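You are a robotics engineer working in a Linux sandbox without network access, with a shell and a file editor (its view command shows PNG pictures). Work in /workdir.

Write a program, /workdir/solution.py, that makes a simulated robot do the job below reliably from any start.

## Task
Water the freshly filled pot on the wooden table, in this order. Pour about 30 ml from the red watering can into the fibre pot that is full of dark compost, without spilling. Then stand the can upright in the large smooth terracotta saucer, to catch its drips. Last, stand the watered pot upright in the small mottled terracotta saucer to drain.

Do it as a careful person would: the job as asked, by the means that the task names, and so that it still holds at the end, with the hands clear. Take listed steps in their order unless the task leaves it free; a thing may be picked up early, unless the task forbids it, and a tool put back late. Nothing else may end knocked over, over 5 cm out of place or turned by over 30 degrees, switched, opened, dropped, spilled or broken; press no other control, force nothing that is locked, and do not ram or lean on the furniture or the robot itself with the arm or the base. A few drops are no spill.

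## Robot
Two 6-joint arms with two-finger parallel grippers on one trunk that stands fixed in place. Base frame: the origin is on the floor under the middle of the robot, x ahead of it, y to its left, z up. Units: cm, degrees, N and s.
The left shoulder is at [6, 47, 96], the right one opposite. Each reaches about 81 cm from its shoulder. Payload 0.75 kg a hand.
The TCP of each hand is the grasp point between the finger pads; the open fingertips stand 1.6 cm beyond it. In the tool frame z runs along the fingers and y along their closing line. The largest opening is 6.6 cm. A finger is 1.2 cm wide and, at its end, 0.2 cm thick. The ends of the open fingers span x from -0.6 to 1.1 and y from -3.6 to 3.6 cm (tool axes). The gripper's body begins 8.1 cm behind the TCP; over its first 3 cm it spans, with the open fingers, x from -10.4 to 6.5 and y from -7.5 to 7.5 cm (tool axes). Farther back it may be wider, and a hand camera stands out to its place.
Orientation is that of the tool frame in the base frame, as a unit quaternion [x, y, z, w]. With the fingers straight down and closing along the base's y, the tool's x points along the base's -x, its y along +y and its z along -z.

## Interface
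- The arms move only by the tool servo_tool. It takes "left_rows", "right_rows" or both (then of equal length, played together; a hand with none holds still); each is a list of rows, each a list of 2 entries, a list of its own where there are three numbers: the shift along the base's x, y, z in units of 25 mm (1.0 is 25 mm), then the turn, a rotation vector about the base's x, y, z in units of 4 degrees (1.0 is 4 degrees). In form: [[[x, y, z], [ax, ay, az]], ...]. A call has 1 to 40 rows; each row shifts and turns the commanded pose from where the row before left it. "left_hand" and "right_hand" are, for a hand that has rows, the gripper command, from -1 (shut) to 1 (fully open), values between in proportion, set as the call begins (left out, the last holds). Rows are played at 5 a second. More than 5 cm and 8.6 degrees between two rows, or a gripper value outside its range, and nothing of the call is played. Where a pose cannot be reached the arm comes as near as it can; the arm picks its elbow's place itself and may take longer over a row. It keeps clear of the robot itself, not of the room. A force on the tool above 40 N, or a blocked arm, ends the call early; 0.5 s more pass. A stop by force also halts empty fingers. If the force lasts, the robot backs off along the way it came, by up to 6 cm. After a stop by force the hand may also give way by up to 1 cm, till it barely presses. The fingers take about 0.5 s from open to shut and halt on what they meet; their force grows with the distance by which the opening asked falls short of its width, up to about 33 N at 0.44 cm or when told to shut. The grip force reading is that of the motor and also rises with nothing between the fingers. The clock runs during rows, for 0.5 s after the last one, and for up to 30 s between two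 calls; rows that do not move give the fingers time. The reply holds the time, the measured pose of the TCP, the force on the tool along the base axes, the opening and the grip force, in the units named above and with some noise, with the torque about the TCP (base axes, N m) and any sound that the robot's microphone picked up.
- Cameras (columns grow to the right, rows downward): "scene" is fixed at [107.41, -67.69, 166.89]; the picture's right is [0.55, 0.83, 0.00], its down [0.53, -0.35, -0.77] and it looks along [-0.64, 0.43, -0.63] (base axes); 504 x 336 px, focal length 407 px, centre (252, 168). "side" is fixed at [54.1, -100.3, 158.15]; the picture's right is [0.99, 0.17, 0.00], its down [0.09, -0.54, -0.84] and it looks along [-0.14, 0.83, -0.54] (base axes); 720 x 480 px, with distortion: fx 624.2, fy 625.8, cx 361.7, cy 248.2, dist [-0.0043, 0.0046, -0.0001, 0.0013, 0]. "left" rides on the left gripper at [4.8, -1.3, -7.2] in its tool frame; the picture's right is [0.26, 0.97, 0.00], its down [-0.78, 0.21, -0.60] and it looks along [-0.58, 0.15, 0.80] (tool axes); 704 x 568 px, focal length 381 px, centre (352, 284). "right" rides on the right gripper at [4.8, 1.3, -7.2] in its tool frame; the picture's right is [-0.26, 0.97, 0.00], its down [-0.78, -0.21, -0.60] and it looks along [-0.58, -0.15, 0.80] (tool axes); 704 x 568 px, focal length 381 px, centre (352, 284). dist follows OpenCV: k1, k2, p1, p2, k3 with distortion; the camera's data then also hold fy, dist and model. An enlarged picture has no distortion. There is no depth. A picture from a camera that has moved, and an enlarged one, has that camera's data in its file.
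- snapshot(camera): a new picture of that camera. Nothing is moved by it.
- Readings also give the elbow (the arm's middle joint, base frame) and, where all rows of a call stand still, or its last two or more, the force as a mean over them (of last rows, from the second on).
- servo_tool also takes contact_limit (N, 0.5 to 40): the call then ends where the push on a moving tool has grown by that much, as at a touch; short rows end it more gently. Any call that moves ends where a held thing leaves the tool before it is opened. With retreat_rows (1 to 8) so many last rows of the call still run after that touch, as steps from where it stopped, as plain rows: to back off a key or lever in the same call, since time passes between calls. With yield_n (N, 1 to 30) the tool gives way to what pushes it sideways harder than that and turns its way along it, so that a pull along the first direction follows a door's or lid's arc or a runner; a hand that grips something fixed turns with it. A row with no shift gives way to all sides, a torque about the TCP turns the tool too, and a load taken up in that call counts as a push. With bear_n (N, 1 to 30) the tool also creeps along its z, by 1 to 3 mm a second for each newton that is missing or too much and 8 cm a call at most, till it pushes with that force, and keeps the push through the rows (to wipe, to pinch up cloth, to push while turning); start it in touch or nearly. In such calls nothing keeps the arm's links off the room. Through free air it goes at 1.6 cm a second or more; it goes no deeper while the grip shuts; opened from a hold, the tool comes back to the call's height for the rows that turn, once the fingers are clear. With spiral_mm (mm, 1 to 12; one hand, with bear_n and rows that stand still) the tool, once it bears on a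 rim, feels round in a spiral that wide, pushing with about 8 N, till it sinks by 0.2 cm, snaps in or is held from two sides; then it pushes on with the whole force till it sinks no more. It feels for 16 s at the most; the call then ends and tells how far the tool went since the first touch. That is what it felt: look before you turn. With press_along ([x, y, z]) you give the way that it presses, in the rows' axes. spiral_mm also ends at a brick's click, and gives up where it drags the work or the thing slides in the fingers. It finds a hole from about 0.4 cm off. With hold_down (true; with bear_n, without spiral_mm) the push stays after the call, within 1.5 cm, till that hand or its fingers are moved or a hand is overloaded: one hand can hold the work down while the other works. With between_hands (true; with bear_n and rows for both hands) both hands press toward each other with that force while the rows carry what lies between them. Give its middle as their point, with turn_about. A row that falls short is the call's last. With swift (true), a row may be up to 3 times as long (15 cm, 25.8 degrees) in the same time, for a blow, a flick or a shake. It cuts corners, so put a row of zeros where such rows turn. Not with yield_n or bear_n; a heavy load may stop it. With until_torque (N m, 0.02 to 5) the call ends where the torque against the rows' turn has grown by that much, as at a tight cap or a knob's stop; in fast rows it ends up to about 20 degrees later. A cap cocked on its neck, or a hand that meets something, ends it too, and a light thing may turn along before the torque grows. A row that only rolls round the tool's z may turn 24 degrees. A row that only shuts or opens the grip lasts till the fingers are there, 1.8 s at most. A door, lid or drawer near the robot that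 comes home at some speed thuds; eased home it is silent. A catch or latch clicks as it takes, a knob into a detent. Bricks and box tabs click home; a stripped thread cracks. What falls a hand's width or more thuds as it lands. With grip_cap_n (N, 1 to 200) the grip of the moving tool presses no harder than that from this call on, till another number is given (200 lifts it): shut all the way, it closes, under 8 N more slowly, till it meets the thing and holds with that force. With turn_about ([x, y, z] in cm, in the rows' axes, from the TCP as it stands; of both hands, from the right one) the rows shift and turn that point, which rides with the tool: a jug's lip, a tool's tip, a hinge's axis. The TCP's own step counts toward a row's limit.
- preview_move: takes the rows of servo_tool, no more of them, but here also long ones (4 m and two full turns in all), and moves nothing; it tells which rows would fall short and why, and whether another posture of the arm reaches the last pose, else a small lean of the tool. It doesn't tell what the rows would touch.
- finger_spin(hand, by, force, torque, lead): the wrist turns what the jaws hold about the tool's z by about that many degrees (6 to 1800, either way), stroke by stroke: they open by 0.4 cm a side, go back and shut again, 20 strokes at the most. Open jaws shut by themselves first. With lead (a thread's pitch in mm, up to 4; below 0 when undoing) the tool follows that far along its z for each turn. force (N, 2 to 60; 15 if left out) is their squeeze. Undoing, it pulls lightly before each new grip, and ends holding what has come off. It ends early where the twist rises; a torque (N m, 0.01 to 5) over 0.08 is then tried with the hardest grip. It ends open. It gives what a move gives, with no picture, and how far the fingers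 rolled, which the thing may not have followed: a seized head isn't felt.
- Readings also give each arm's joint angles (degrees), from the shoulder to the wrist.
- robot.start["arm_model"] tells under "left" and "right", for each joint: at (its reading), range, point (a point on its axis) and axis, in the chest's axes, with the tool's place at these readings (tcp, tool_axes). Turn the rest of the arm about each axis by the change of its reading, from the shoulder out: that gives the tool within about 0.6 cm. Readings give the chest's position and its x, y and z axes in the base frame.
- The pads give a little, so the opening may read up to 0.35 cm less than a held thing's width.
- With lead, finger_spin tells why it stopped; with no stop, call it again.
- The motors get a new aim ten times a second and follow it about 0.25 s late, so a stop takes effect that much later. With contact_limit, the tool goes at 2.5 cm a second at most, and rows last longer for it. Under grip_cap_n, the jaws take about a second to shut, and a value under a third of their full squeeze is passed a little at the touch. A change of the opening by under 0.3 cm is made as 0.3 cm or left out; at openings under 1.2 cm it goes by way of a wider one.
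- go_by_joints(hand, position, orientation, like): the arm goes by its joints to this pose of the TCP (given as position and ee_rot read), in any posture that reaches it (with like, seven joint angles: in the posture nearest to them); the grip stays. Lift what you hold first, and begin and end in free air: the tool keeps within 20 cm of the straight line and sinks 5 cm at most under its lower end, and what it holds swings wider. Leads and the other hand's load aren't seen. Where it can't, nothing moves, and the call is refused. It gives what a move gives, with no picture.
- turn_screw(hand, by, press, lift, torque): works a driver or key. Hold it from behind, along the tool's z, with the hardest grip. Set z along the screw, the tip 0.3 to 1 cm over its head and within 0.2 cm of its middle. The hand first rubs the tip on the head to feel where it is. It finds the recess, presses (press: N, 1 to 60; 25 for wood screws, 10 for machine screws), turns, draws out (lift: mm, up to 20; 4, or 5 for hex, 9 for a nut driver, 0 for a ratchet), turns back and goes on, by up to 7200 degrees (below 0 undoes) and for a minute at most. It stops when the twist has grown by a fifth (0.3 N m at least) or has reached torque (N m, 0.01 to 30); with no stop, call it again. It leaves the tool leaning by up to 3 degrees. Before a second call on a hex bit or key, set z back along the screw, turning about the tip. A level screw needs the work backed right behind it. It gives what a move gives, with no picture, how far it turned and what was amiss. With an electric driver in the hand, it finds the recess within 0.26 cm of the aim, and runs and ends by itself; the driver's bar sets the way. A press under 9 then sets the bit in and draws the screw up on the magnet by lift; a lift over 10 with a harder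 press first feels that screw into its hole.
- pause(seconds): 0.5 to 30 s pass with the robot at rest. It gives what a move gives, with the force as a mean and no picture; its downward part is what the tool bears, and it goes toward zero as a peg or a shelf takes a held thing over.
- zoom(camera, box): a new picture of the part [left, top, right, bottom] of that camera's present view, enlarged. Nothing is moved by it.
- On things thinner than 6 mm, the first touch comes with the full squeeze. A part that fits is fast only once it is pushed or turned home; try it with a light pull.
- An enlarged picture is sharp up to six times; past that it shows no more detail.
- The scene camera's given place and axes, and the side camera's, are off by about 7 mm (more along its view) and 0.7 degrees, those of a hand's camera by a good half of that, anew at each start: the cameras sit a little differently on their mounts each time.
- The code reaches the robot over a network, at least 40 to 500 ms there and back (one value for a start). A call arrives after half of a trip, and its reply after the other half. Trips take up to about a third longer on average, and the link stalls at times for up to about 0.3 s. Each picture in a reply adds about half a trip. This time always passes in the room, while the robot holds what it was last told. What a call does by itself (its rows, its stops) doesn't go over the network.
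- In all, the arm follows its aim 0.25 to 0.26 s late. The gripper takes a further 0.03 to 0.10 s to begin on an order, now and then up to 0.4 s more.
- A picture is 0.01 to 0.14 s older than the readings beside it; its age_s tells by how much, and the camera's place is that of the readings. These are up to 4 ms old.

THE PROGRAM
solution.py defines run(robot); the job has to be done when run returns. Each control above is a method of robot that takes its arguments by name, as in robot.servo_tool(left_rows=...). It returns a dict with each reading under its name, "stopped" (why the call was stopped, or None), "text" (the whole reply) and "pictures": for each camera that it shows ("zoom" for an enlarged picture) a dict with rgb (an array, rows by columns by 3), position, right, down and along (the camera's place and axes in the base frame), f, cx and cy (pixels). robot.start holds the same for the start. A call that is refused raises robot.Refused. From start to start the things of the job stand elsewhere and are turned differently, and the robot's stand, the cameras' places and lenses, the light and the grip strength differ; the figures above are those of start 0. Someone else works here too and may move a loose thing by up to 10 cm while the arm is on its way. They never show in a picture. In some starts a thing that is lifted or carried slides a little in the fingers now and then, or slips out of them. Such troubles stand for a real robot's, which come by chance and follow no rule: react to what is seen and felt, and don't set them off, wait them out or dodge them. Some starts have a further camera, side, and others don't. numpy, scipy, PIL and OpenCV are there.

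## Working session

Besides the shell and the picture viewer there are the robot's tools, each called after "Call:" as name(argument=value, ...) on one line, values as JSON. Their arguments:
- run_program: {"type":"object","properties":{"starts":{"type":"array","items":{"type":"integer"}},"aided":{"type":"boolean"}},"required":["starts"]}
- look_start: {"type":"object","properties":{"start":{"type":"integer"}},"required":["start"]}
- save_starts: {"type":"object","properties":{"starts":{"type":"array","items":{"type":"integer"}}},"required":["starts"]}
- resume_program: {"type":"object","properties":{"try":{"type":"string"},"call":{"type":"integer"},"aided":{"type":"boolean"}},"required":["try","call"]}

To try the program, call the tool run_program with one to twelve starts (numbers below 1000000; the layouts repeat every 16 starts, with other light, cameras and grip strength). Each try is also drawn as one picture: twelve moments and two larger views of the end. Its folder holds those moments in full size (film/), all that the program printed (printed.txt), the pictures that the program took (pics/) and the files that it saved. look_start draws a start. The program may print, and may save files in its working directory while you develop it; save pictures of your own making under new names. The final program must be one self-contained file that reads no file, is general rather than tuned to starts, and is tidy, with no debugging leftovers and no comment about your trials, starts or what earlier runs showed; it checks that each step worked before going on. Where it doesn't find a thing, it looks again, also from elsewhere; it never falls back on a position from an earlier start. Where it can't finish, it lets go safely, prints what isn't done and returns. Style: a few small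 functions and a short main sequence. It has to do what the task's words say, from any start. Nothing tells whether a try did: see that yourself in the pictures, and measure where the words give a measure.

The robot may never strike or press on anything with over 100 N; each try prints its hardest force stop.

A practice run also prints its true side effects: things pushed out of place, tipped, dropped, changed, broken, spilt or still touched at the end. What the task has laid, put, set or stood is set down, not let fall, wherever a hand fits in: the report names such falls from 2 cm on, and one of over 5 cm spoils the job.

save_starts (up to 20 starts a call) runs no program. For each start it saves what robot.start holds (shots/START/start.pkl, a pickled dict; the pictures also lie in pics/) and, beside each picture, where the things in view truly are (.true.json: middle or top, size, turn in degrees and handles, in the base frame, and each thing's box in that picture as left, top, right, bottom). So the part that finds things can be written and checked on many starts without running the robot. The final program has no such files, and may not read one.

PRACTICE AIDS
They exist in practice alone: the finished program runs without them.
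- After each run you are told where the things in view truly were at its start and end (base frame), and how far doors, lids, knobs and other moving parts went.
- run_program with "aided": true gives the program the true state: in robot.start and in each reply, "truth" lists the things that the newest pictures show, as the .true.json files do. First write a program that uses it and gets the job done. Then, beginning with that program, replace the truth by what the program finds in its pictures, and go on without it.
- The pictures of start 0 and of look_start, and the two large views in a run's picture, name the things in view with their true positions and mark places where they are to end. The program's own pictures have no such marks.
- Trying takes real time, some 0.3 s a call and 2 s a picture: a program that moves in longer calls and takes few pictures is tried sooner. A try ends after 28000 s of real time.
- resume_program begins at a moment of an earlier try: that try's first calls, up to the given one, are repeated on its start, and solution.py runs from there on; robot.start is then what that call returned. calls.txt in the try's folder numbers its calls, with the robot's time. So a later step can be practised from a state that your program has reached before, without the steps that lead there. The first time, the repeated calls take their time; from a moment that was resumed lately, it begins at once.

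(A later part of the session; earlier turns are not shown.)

Call:
run_program(starts=[1000,1001,1002,1003,1004,1005,1006,1007,1008,1009,1010,1011])

```text
start 1000: the program ran to its end; ended at 271 s after 187 calls; force stops 0; side effects: none; picture: runs/039_start1000/film.png
truly, at the start (base frame, cm): small watering can middle [52.0, -20.3, 93.3], turned 90.0 degrees; filled fibre pot middle [48.7, 10.4, 89.5], turned 136.0 degrees; plant saucer middle [38.8, -8.9, 86.4], turned 0.0 degrees; plant saucer middle [53.7, 28.2, 86.0], turned -6.0 degrees; plant mister trigger middle [37.3, -84.5, 103.0], turned to -0.0 degrees (shut 0.0, open 20.0); wooden plant label middle [37.9, 24.6, 85.7], turned 165.0 degrees; wooden plant label middle [38.0, 24.6, 85.5], turned 165.0 degrees; wooden plant label middle [37.9, 24.6, 85.3], turned 165.0 degrees; wooden plant label middle [37.9, 24.6, 85.1], turned 166.0 degrees; plant mister middle [40.0, -83.0, 96.2], turned 30.0 degrees; wooden pot tamper middle [37.0, 40.0, 88.3], turned 90.0 degrees; bamboo tray middle [51.6, 10.4, 86.1], turned 92.0 degrees; empty fibre pot middle [37.5, 50.0, 87.9], turned 150.0 degrees; bowl of vermiculite middle [57.0, -80.0, 87.5], turned 90.0 degrees; steel seed scoop middle [55.5, 38.5, 85.4], turned -5.0 degrees
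truly, at the end (base frame, cm): small watering can middle [43.3, -8.4, 94.1], turned -171.0 degrees; filled fibre pot middle [53.8, 27.9, 88.5], turned 151.0 degrees; plant saucer middle [38.8, -8.9, 86.4], turned 0.0 degrees; plant saucer middle [53.7, 28.2, 86.0], turned -6.0 degrees; wooden pot tamper middle [37.0, 40.0, 88.3], turned 90.0 degrees; empty fibre pot middle [37.5, 50.0, 87.9], turned 150.0 degrees; wooden plant label middle [37.9, 24.6, 85.7], turned 165.0 degrees; wooden plant label middle [38.0, 24.6, 85.5], turned 165.0 degrees; wooden plant label middle [37.9, 24.6, 85.1], turned 166.0 degrees; kitchen roll middle [41.0, 66.0, 96.5], turned 90.0 degrees; lid middle [51.5, 57.5, 90.6], turned 90.0 degrees; steel seed scoop middle [55.5, 38.5, 85.4], turned -5.0 degrees; empty fibre pot middle [61.5, -35.0, 87.9], turned 130.0 degrees; jar of coriander seed middle [51.5, 57.5, 87.9], turned 90.0 degrees; bamboo tray middle [51.6, 10.4, 86.1], turned 92.0 degrees; plant label marked coriander middle [61.0, 50.0, 85.1], turned 102.0 degrees
truly, parts that move: plant mister trigger turns from 0 (shut) to 20 (open) degrees: -0 at the start, -0 to -0 on the way, -0 at the end
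 270.7 Done: 29 ml poured, and the can and the pot stand in their saucers.

start 1001: the program ran to its end; ended at 250 s after 161 calls; force stops 0; side effects: none; picture: runs/039_start1001/film.png
truly, at the start (base frame, cm): small watering can middle [55.8, -18.8, 93.3], turned -14.0 degrees; filled fibre pot middle [53.7, 0.4, 89.5], turned 136.0 degrees; plant saucer middle [42.4, -35.7, 86.4], turned -100.0 degrees; plant saucer middle [55.0, 18.0, 86.0], turned 90.0 degrees; wooden plant label middle [42.9, 14.6, 85.7], turned 165.0 degrees; wooden plant label middle [43.0, 14.6, 85.5], turned 165.0 degrees; wooden plant label middle [42.9, 14.6, 85.3], turned 165.0 degrees; wooden plant label middle [42.9, 14.6, 85.1], turned 166.0 degrees; plant mister trigger middle [42.3, -94.5, 103.0], turned to -0.0 degrees (shut 0.0, open 20.0); wooden pot tamper middle [42.0, 30.0, 88.3], turned 90.0 degrees; plant mister middle [45.0, -93.0, 96.2], turned 30.0 degrees; bamboo tray middle [56.6, 0.4, 86.1], turned 92.0 degrees; empty fibre pot middle [42.5, 40.0, 87.9], turned 150.0 degrees
truly, at the end (base frame, cm): small watering can middle [38.9, -33.4, 94.1], turned -33.0 degrees; filled fibre pot middle [55.1, 17.6, 88.5], turned 151.0 degrees; plant saucer middle [42.4, -35.7, 86.4], turned -100.0 degrees; plant saucer middle [55.0, 18.0, 86.0], turned 90.0 degrees; kitchen roll middle [46.0, 56.0, 96.5], turned 90.0 degrees; empty fibre pot middle [42.5, 40.0, 87.9], turned 150.0 degrees; wooden pot tamper middle [42.0, 30.0, 88.3], turned 90.0 degrees; lid middle [56.5, 47.5, 90.6], turned 90.0 degrees; jar of coriander seed middle [56.5, 47.5, 87.9], turned 90.0 degrees; wooden plant label middle [42.9, 14.6, 85.7], turned 165.0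 degrees; wooden plant label middle [43.0, 14.6, 85.5], turned 165.0 degrees; wooden plant label middle [42.9, 14.6, 85.3], turned 165.0 degrees; wooden plant label middle [42.9, 14.6, 85.1], turned 166.0 degrees; steel seed scoop middle [60.5, 28.5, 85.4], turned -5.0 degrees
truly, parts that move: plant mister trigger turns from 0 (shut) to 20 (open) degrees: -0 at the start, -0 to -0 on the way, -0 at the end
 249.4 Done: 30 ml poured, and the can and the pot stand in their saucers.

start 1002: the program ran to its end; ended at 272 s after 181 calls; force stops 0; side effects: none; picture: runs/039_start1002/film.png
truly, at the start (base frame, cm): small watering can middle [62.0, -25.3, 93.3], turned 90.0 degrees; filled fibre pot middle [58.7, 5.5, 89.5], turned 136.0 degrees; plant saucer middle [46.8, -20.6, 86.4], turned 161.0 degrees; plant saucer middle [59.7, 24.0, 86.0], turned -83.0 degrees; plant mister trigger middle [47.4, -89.5, 103.0], turned to -0.0 degrees (shut 0.0, open 20.0); wooden plant label middle [47.9, 19.6, 85.7], turned 165.0 degrees; wooden plant label middle [48.0, 19.6, 85.5], turned 165.0 degrees; wooden plant label middle [47.9, 19.6, 85.3], turned 165.0 degrees; wooden plant label middle [47.9, 19.6, 85.1], turned 166.0 degrees; plant mister middle [50.0, -88.0, 96.2], turned 30.0 degrees; wooden pot tamper middle [47.0, 35.0, 88.3], turned 90.0 degrees; bamboo tray middle [61.6, 5.5, 86.1], turned 92.0 degrees
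truly, at the end (base frame, cm): small watering can middle [50.9, -22.0, 94.1], turned 163.0 degrees; filled fibre pot middle [59.6, 24.1, 88.5], turned 168.0 degrees; plant saucer middle [46.8, -20.6, 86.4], turned 161.0 degrees; plant saucer middle [59.7, 24.0, 86.0], turned -83.0 degrees; wooden pot tamper middle [47.0, 35.0, 88.3], turned 90.0 degrees; empty fibre pot middle [47.5, 45.0, 87.9], turned 150.0 degrees; kitchen roll middle [51.0, 61.0, 96.5], turned 90.0 degrees; wooden plant label middle [47.9, 19.6, 85.7], turned 165.0 degrees; wooden plant label middle [48.0, 19.6, 85.5], turned 165.0 degrees; wooden plant label middle [47.9, 19.6, 85.3], turned 165.0 degrees; wooden plant label middle [47.9, 19.6, 85.1], turned 166.0 degrees; lid middle [61.5, 52.5, 90.6], turned 90.0 degrees; jar of coriander seed middle [61.5, 52.5, 87.9], turned 90.0 degrees
truly, parts that move: plant mister trigger turns from 0 (shut) to 20 (open) degrees: -0 at the start, -0 to -0 on the way, -0 at the end
 272.0 Done: 31 ml poured, and the can and the pot stand in their saucers.

start 1003: the program ran to its end; ended at 280 s after 173 calls; force stops 0; side effects: none; picture: runs/039_start1003/film.png
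truly, at the start (base frame, cm): small watering can middle [54.3, -14.9, 93.3], turned -103.0 degrees; filled fibre pot middle [48.7, 10.4, 89.5], turned 136.0 degrees; plant saucer middle [37.2, -19.2, 86.4], turned -85.0 degrees; plant saucer middle [52.5, 28.2, 86.0], turned -101.0 degrees; plant mister trigger middle [37.3, -84.5, 103.0], turned to -0.0 degrees (shut 0.0, open 20.0); plant mister middle [40.0, -83.0, 96.2], turned 30.0 degrees; wooden plant label middle [37.9, 24.6, 85.7], turned 165.0 degrees; wooden plant label middle [38.0, 24.6, 85.5], turned 165.0 degrees; wooden plant label middle [37.9, 24.6, 85.3], turned 165.0 degrees; wooden plant label middle [37.9, 24.6, 85.1], turned 166.0 degrees; bamboo tray middle [51.6, 10.4, 86.1], turned 92.0 degrees; wooden pot tamper middle [37.0, 40.0, 88.3], turned 90.0 degrees; bowl of vermiculite middle [57.0, -80.0, 87.5], turned 90.0 degrees
truly, at the end (base frame, cm): small watering can middle [35.9, -15.2, 94.1], turned -75.0 degrees; filled fibre pot middle [52.0, 28.4, 88.5], turned 163.0 degrees; plant saucer middle [37.2, -19.2, 86.4], turned -85.0 degrees; plant saucer middle [52.5, 28.2, 86.0], turned -101.0 degrees; wooden pot tamper middle [37.0, 40.0, 88.3], turned 90.0 degrees; empty fibre pot middle [37.5, 50.0, 87.9], turned 150.0 degrees; wooden plant label middle [37.9, 24.6, 85.7], turned 165.0 degrees; kitchen roll middle [41.0, 66.0, 96.5], turned 90.0 degrees; lid middle [51.5, 57.5, 90.6], turned 90.0 degrees; steel seed scoop middle [55.5, 38.5, 85.4], turned -5.0 degrees; empty fibre pot middle [61.5, -35.0, 87.9], turned 130.0 degrees; jar of coriander seed middle [51.5, 57.5, 87.9], turned 90.0 degrees; plant label marked coriander middle [61.0, 50.0, 85.1], turned 102.0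 degrees; bamboo tray middle [51.6, 10.4, 86.1], turned 92.0 degrees
truly, parts that move: plant mister trigger turns from 0 (shut) to 20 (open) degrees: -0 at the start, -0 to -0 on the way, -0 at the end
 279.5 Done: 29 ml poured, and the can and the pot stand in their saucers.

start 1004: the program ran to its end; ended at 235 s after 150 calls; force stops 0; side effects: none; picture: runs/039_start1004/film.png
truly, at the start (base frame, cm): small watering can middle [57.0, -25.3, 93.3], turned 90.0 degrees; filled fibre pot middle [53.7, 5.4, 89.5], turned 136.0 degrees; plant saucer middle [42.8, -19.7, 86.4], turned 7.0 degrees; plant saucer middle [53.8, 24.2, 86.0], turned 85.0 degrees; plant mister trigger middle [42.3, -89.5, 103.0], turned to -0.0 degrees (shut 0.0, open 20.0); wooden plant label middle [42.9, 19.6, 85.7], turned 165.0 degrees; wooden plant label middle [43.0, 19.6, 85.5], turned 165.0 degrees; wooden plant label middle [42.9, 19.6, 85.3], turned 165.0 degrees; wooden plant label middle [42.9, 19.6, 85.1], turned 166.0 degrees; plant mister middle [45.0, -88.0, 96.2], turned 30.0 degrees; wooden pot tamper middle [42.0, 35.0, 88.3], turned 90.0 degrees; bamboo tray middle [56.6, 5.4, 86.1], turned 92.0 degrees
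truly, at the end (base frame, cm): small watering can middle [46.8, -21.3, 94.1], turned 162.0 degrees; filled fibre pot middle [53.7, 24.7, 88.5], turned 151.0 degrees; plant saucer middle [42.8, -19.7, 86.4], turned 7.0 degrees; plant saucer middle [53.8, 24.2, 86.0], turned 85.0 degrees; wooden pot tamper middle [42.0, 35.0, 88.3], turned 90.0 degrees; empty fibre pot middle [42.5, 45.0, 87.9], turned 150.0 degrees; kitchen roll middle [46.0, 61.0, 96.5], turned 90.0 degrees; wooden plant label middle [42.9, 19.6, 85.7], turned 165.0 degrees; wooden plant label middle [43.0, 19.6, 85.5], turned 165.0 degrees; wooden plant label middle [42.9, 19.6, 85.3], turned 165.0 degrees; lid middle [56.5, 52.5, 90.6], turned 90.0 degrees; jar of coriander seed middle [56.5, 52.5, 87.9], turned 90.0 degrees; steel seed scoop middle [60.5, 33.5, 85.4], turned -5.0 degrees; empty fibre pot middle [66.5, -40.0, 87.9], turned 130.0 degrees
truly, parts that move: plant mister trigger turns from 0 (shut) to 20 (open) degrees: -0 at the start, -0 to -0 on the way, -0 at the end
 235.2 Done: 30 ml poured, and the can and the pot stand in their saucers.

start 1005: the program ran to its end; ended at 235 s after 156 calls; force stops 0; side effects: none; picture: runs/039_start1005/film.png
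truly, at the start (base frame, cm): small watering can middle [62.0, -25.3, 93.3], turned 90.0 degrees; filled fibre pot middle [58.7, 5.4, 89.5], turned 136.0 degrees; plant saucer middle [48.8, -22.6, 86.4], turned -1.0 degrees; plant saucer middle [60.0, 23.0, 86.0], turned 90.0 degrees; plant mister trigger middle [47.3, -89.5, 103.0], turned to -0.0 degrees (shut 0.0, open 20.0); wooden plant label middle [47.9, 19.6, 85.7], turned 165.0 degrees; wooden plant label middle [48.0, 19.6, 85.5], turned 165.0 degrees; wooden plant label middle [47.9, 19.6, 85.3], turned 165.0 degrees; wooden plant label middle [47.9, 19.6, 85.1], turned 166.0 degrees; plant mister middle [50.0, -88.0, 96.2], turned 30.0 degrees; wooden pot tamper middle [47.0, 35.0, 88.3], turned 90.0 degrees; bamboo tray middle [61.6, 5.4, 86.1], turned 92.0 degrees
truly, at the end (base frame, cm): small watering can middle [52.8, -24.8, 94.1], turned 154.0 degrees; filled fibre pot middle [59.1, 22.7, 88.5], turned 165.0 degrees; plant saucer middle [48.8, -22.6, 86.4], turned -1.0 degrees; plant saucer middle [60.0, 23.0, 86.0], turned 90.0 degrees; wooden pot tamper middle [47.0, 35.0, 88.3], turned 90.0 degrees; empty fibre pot middle [47.5, 45.0, 87.9], turned 150.0 degrees; kitchen roll middle [51.0, 61.0, 96.5], turned 90.0 degrees; wooden plant label middle [47.9, 19.6, 85.7], turned 165.0 degrees; wooden plant label middle [48.0, 19.6, 85.5], turned 165.0 degrees; wooden plant label middle [47.9, 19.6, 85.3], turned 165.0 degrees; wooden plant label middle [47.9, 19.6, 85.1], turned 166.0 degrees; lid middle [61.5, 52.5, 90.6], turned 90.0 degrees; jar of coriander seed middle [61.5, 52.5, 87.9], turned 90.0 degrees; steel seed scoop middle [65.5, 33.5, 85.4], turned -5.0 degrees
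truly, parts that move: plant mister trigger turns from 0 (shut) to 20 (open) degrees: -0 at the start, -0 to -0 on the way, -0 at the end
 234.4 Done: 30 ml poured, and the can and the pot stand in their saucers.

start 1006: the program ran to its end; ended at 262 s after 167 calls; force stops 0; side effects: none; picture: runs/039_start1006/film.png
truly, at the start (base frame, cm): small watering can middle [62.0, -30.3, 93.3], turned 90.0 degrees; filled fibre pot middle [58.7, 0.5, 89.5], turned 136.0 degrees; plant saucer middle [46.1, -30.6, 86.4], turned -96.0 degrees; plant saucer middle [61.5, 19.9, 86.0], turned 97.0 degrees; wooden plant label middle [47.9, 14.6, 85.7], turned 165.0 degrees; wooden plant label middle [48.0, 14.6, 85.5], turned 165.0 degrees; wooden plant label middle [47.9, 14.6, 85.3], turned 165.0 degrees; wooden plant label middle [47.9, 14.6, 85.1], turned 166.0 degrees; plant mister trigger middle [47.4, -94.5, 103.0], turned to -0.0 degrees (shut 0.0, open 20.0); wooden pot tamper middle [47.0, 30.0, 88.3], turned 90.0 degrees; plant mister middle [50.0, -93.0, 96.2], turned 30.0 degrees; bamboo tray middle [61.6, 0.5, 86.1], turned 92.0 degrees
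truly, at the end (base frame, cm): small watering can middle [50.2, -32.4, 94.1], turned 157.0 degrees; filled fibre pot middle [61.4, 20.0, 88.5], turned 122.0 degrees; plant saucer middle [46.1, -30.6, 86.4], turned -96.0 degrees; plant saucer middle [61.5, 19.9, 86.0], turned 97.0 degrees; empty fibre pot middle [47.5, 40.0, 87.9], turned 150.0 degrees; kitchen roll middle [51.0, 56.0, 96.5], turned 90.0 degrees; wooden pot tamper middle [47.0, 30.0, 88.3], turned 90.0 degrees; lid middle [61.5, 47.5, 90.6], turned 90.0 degrees; wooden plant label middle [47.9, 14.6, 85.7], turned 165.0 degrees; wooden plant label middle [48.0, 14.6, 85.5], turned 165.0 degrees; wooden plant label middle [47.9, 14.6, 85.3], turned 165.0 degrees; wooden plant label middle [47.9, 14.6, 85.1], turned 166.0 degrees; jar of coriander seed middle [61.5, 47.5, 87.9], turned 90.0 degrees
truly, parts that move: plant mister trigger turns from 0 (shut) to 20 (open) degrees: -0 at the start, -0 to -0 on the way, -0 at the end
 261.8 Done: 29 ml poured, and the can and the pot stand in their saucers.

start 1007: the program ran to its end; ended at 241 s after 166 calls; force stops 0; side effects: none; picture: runs/039_start1007/film.png
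truly, at the start (base frame, cm): small watering can middle [63.2, -20.8, 93.3], turned -66.0 degrees; filled fibre pot middle [53.7, 5.4, 89.5], turned 136.0 degrees; plant saucer middle [40.4, -28.5, 86.4], turned -90.0 degrees; plant saucer middle [56.2, 24.2, 86.0], turned -172.0 degrees; wooden plant label middle [42.9, 19.6, 85.7], turned 165.0 degrees; wooden plant label middle [43.0, 19.6, 85.5], turned 165.0 degrees; wooden plant label middle [42.9, 19.6, 85.3], turned 165.0 degrees; wooden plant label middle [42.9, 19.6, 85.1], turned 166.0 degrees; plant mister middle [45.0, -88.0, 96.2], turned 30.0 degrees; bamboo tray middle [56.6, 5.4, 86.1], turned 92.0 degrees; wooden pot tamper middle [42.0, 35.0, 88.3], turned 90.0 degrees
truly, at the end (base frame, cm): small watering can middle [36.3, -27.1, 94.1], turned -20.0 degrees; filled fibre pot middle [55.9, 24.2, 88.5], turned 151.0 degrees; plant saucer middle [40.4, -28.5, 86.4], turned -90.0 degrees; plant saucer middle [56.2, 24.2, 86.0], turned -172.0 degrees; wooden pot tamper middle [42.0, 35.0, 88.3], turned 90.0 degrees; empty fibre pot middle [42.5, 45.0, 87.9], turned 150.0 degrees; wooden plant label middle [42.9, 19.6, 85.7], turned 165.0 degrees; wooden plant label middle [43.0, 19.6, 85.5], turned 165.0 degrees; wooden plant label middle [42.9, 19.6, 85.3], turned 165.0 degrees; lid middle [56.5, 52.5, 90.6], turned 90.0 degrees; wooden plant label middle [42.9, 19.6, 85.1], turned 166.0 degrees; jar of coriander seed middle [56.5, 52.5, 87.9], turned 90.0 degrees; steel seed scoop middle [60.5, 33.5, 85.4], turned -5.0 degrees; empty fibre pot middle [66.5, -40.0, 87.9], turned 130.0 degrees
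 241.4 Done: 31 ml poured, and the can and the pot stand in their saucers.

start 1008: the program ran to its end; ended at 244 s after 188 calls; force stops 0; side effects: none; picture: runs/039_start1008/film.png
truly, at the start (base frame, cm): small watering can middle [66.8, -15.3, 93.3], turned -114.0 degrees; filled fibre pot middle [58.7, 10.4, 89.5], turned 136.0 degrees; plant saucer middle [46.1, -28.2, 86.4], turned -178.0 degrees; plant saucer middle [58.6, 27.7, 86.0], turned -180.0 degrees; plant mister middle [50.0, -83.0, 96.2], turned 30.0 degrees; wooden plant label middle [47.9, 24.6, 85.7], turned 165.0 degrees; wooden plant label middle [48.0, 24.6, 85.5], turned 165.0 degrees; wooden plant label middle [47.9, 24.6, 85.3], turned 165.0 degrees; wooden plant label middle [47.9, 24.6, 85.1], turned 166.0 degrees; bamboo tray middle [61.6, 10.4, 86.1], turned 92.0 degrees; wooden pot tamper middle [47.0, 40.0, 88.3], turned 90.0 degrees
truly, at the end (base frame, cm): small watering can middle [46.2, -24.0, 94.1], turned -86.0 degrees; filled fibre pot middle [58.6, 27.8, 88.5], turned 152.0 degrees; plant saucer middle [46.1, -28.2, 86.4], turned -178.0 degrees; plant saucer middle [58.6, 27.7, 86.0], turned -180.0 degrees; wooden pot tamper middle [47.0, 40.0, 88.3], turned 90.0 degrees; empty fibre pot middle [47.5, 50.0, 87.9], turned 150.0 degrees; wooden plant label middle [47.9, 24.6, 85.7], turned 165.0 degrees; wooden plant label middle [47.9, 24.6, 85.3], turned 165.0 degrees; wooden plant label middle [47.9, 24.6, 85.1], turned 166.0 degrees; kitchen roll middle [51.0, 66.0, 96.5], turned 90.0 degrees; lid middle [61.5, 57.5, 90.6], turned 90.0 degrees; steel seed scoop middle [65.5, 38.5, 85.4], turned -5.0 degrees
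 180.2 Setback: there is no clear way for the right arm.
 243.9 Done: 30 ml poured, and the can and the pot stand in their saucers.

start 1009: the program ran to its end; ended at 232 s after 159 calls; force stops 0; side effects: none; picture: runs/039_start1009/film.png
truly, at the start (base frame, cm): small watering can middle [56.5, -13.9, 93.3], turned 107.0 degrees; filled fibre pot middle [48.7, 10.4, 89.5], turned 136.0 degrees; plant saucer middle [38.4, -19.8, 86.4], turned 90.0 degrees; plant saucer middle [51.5, 29.1, 86.0], turned -3.0 degrees; plant mister trigger middle [37.3, -84.5, 103.0], turned to -0.0 degrees (shut 0.0, open 20.0); wooden plant label middle [37.9, 24.6, 85.7], turned 165.0 degrees; wooden plant label middle [38.0, 24.6, 85.5], turned 165.0 degrees; wooden plant label middle [37.9, 24.6, 85.3], turned 165.0 degrees; wooden plant label middle [37.9, 24.6, 85.1], turned 166.0 degrees; plant mister middle [40.0, -83.0, 96.2], turned 30.0 degrees; wooden pot tamper middle [37.0, 40.0, 88.3], turned 90.0 degrees; bamboo tray middle [51.6, 10.4, 86.1], turned 92.0 degrees; empty fibre pot middle [37.5, 50.0, 87.9], turned 150.0 degrees; steel seed scoop middle [55.5, 38.5, 85.4], turned -5.0 degrees; bowl of vermiculite middle [57.0, -80.0, 87.5], turned 90.0 degrees
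truly, at the end (base frame, cm): small watering can middle [42.6, -19.9, 94.1], turned 178.0 degrees; filled fibre pot middle [51.3, 28.8, 88.5], turned 150.0 degrees; plant saucer middle [38.4, -19.8, 86.4], turned 90.0 degrees; plant saucer middle [51.5, 29.1, 86.0], turned -3.0 degrees; wooden pot tamper middle [37.0, 40.0, 88.3], turned 90.0 degrees; empty fibre pot middle [37.5, 50.0, 87.9], turned 150.0 degrees; wooden plant label middle [37.9, 24.6, 85.7], turned 165.0 degrees; wooden plant label middle [38.0, 24.6, 85.5], turned 165.0 degrees; wooden plant label middle [37.9, 24.6, 85.3], turned 165.0 degrees; wooden plant label middle [37.9, 24.6, 85.1], turned 166.0 degrees; kitchen roll middle [41.0, 66.0, 96.5], turned 90.0 degrees; lid middle [51.5, 57.5, 90.6], turned 90.0 degrees; steel seed scoop middle [55.5, 38.5, 85.4], turned -5.0 degrees; empty fibre pot middle [61.5, -35.0, 87.9], turned 130.0 degrees; jar of coriander seed middle [51.5, 57.5, 87.9], turned 90.0 degrees; plant label marked coriander middle [61.0, 50.0, 85.1], turned 102.0 degrees
truly, parts that move: plant mister trigger turns from 0 (shut) to 20 (open) degrees: -0 at the start, -0 to -0 on the way, -0 at the end
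 232.0 Done: 31 ml poured, and the can and the pot stand in their saucers.

start 1010: the program ran to its end; ended at 325 s after 172 calls; force stops 0; side effects: none; picture: runs/039_start1010/film.png
truly, at the start (base frame, cm): small watering can middle [66.9, -24.9, 93.3], turned -85.0 degrees; filled fibre pot middle [53.7, 0.4, 89.5], turned 136.0 degrees; plant saucer middle [42.4, -20.1, 86.4], turned 164.0 degrees; plant saucer middle [57.3, 19.3, 86.0], turned -164.0 degrees; wooden plant label middle [42.9, 14.6, 85.7], turned 165.0 degrees; wooden plant label middle [43.0, 14.6, 85.5], turned 165.0 degrees; wooden plant label middle [42.9, 14.6, 85.3], turned 165.0 degrees; wooden plant label middle [42.9, 14.6, 85.1], turned 166.0 degrees; plant mister trigger middle [42.3, -94.5, 103.0], turned to -0.0 degrees (shut 0.0, open 20.0); wooden pot tamper middle [42.0, 30.0, 88.3], turned 90.0 degrees; plant mister middle [45.0, -93.0, 96.2], turned 30.0 degrees; bamboo tray middle [56.6, 0.4, 86.1], turned 92.0 degrees; empty fibre pot middle [42.5, 40.0, 87.9], turned 150.0 degrees
truly, at the end (base frame, cm): small watering can middle [38.3, -18.8, 94.1], turned -21.0 degrees; filled fibre pot middle [57.6, 19.5, 88.5], turned 149.0 degrees; plant saucer middle [42.4, -20.1, 86.4], turned 164.0 degrees; plant saucer middle [57.3, 19.3, 86.0], turned -164.0 degrees; kitchen roll middle [46.0, 56.0, 96.5], turned 90.0 degrees; empty fibre pot middle [42.5, 40.0, 87.9], turned 150.0 degrees; wooden pot tamper middle [42.0, 30.0, 88.3], turned 90.0 degrees; lid middle [56.5, 47.5, 90.6], turned 90.0 degrees; jar of coriander seed middle [56.5, 47.5, 87.9], turned 90.0 degrees; wooden plant label middle [42.9, 14.6, 85.7], turned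 165.0 degrees; wooden plant label middle [43.0, 14.6, 85.5], turned 165.0 degrees; wooden plant label middle [42.9, 14.6, 85.3], turned 165.0 degrees; wooden plant label middle [42.9, 14.6, 85.1], turned 166.0 degrees; steel seed scoop middle [60.5, 28.5, 85.4], turned -5.0 degrees
truly, parts that move: plant mister trigger turns from 0 (shut) to 20 (open) degrees: -0 at the start, -0 to -0 on the way, -0 at the end
 325.1 Done: 32 ml poured, and the can and the pot stand in their saucers.

start 1011: the program ran to its end; ended at 305 s after 161 calls; force stops 0; side effects: none; picture: runs/039_start1011/film.png
truly, at the start (base frame, cm): small watering can middle [62.0, -25.3, 93.3], turned 90.0 degrees; filled fibre pot middle [58.7, 5.4, 89.5], turned 136.0 degrees; plant saucer middle [46.9, -25.2, 86.4], turned 77.0 degrees; plant saucer middle [61.5, 24.6, 86.0], turned 8.0 degrees; plant mister trigger middle [47.3, -89.5, 103.0], turned to -0.0 degrees (shut 0.0, open 20.0); wooden plant label middle [47.9, 19.6, 85.7], turned 165.0 degrees; wooden plant label middle [48.0, 19.6, 85.5], turned 165.0 degrees; wooden plant label middle [47.9, 19.6, 85.3], turned 165.0 degrees; wooden plant label middle [47.9, 19.6, 85.1], turned 166.0 degrees; plant mister middle [50.0, -88.0, 96.2], turned 30.0 degrees; wooden pot tamper middle [47.0, 35.0, 88.3], turned 90.0 degrees; bamboo tray middle [61.6, 5.4, 86.1], turned 92.0 degrees
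truly, at the end (base frame, cm): small watering can middle [50.9, -26.3, 94.1], turned 165.0 degrees; filled fibre pot middle [61.4, 24.8, 88.5], turned 166.0 degrees; plant saucer middle [46.9, -25.2, 86.4], turned 77.0 degrees; plant saucer middle [61.5, 24.6, 86.0], turned 8.0 degrees; wooden pot tamper middle [47.0, 35.0, 88.3], turned 90.0 degrees; empty fibre pot middle [47.5, 45.0, 87.9], turned 150.0 degrees; kitchen roll middle [51.0, 61.0, 96.5], turned 90.0 degrees; wooden plant label middle [47.9, 19.6, 85.7], turned 165.0 degrees; wooden plant label middle [48.0, 19.6, 85.5], turned 165.0 degrees; wooden plant label middle [47.9, 19.6, 85.3], turned 165.0 degrees; wooden plant label middle [47.9, 19.6, 85.1], turned 166.0 degrees; lid middle [61.5, 52.5, 90.6], turned 90.0 degrees; jar of coriander seed middle [61.5, 52.5, 87.9], turned 90.0 degrees; steel seed scoop middle [65.5, 33.5, 85.4], turned -5.0 degrees
truly, parts that move: plant mister trigger turns from 0 (shut) to 20 (open) degrees: -0 at the start, -0 to -0 on the way, -0 at the end
 304.7 Done: 29 ml poured, and the can and the pot stand in their saucers.
```

```bash
cd /workdir && ls && wc -l src/*.py solution.py && cat mk.sh && ls | tail -5; ls -d runs/* tries/* 2>/dev/null | tail -15
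```

```text
__pycache__
dev
mk.sh
my
pics
runs
shots
solution.py
src
start0
tab.py
   116 src/a_geo.py
    91 src/b_things.py
   305 src/c_see.py
   204 src/d_arm.py
   179 src/e_plan.py
   460 src/f_job.py
  1493 solution.py
  2848 total
#!/bin/sh
cd /workdir; cat src/*.py > solution.py; [ "$1" = final ] || sed "s/@ONLY@/$1/" dev/dbg.py >> solution.py; python3 -m py_compile solution.py
shots
solution.py
src
start0
tab.py
runs/038_start208
runs/038_start211
runs/038_start215
runs/039_start1000
runs/039_start1001
runs/039_start1002
runs/039_start1003
runs/039_start1004
runs/039_start1005
runs/039_start1006
runs/039_start1007
runs/039_start1008
runs/039_start1009
runs/039_start1010
runs/039_start1011
```

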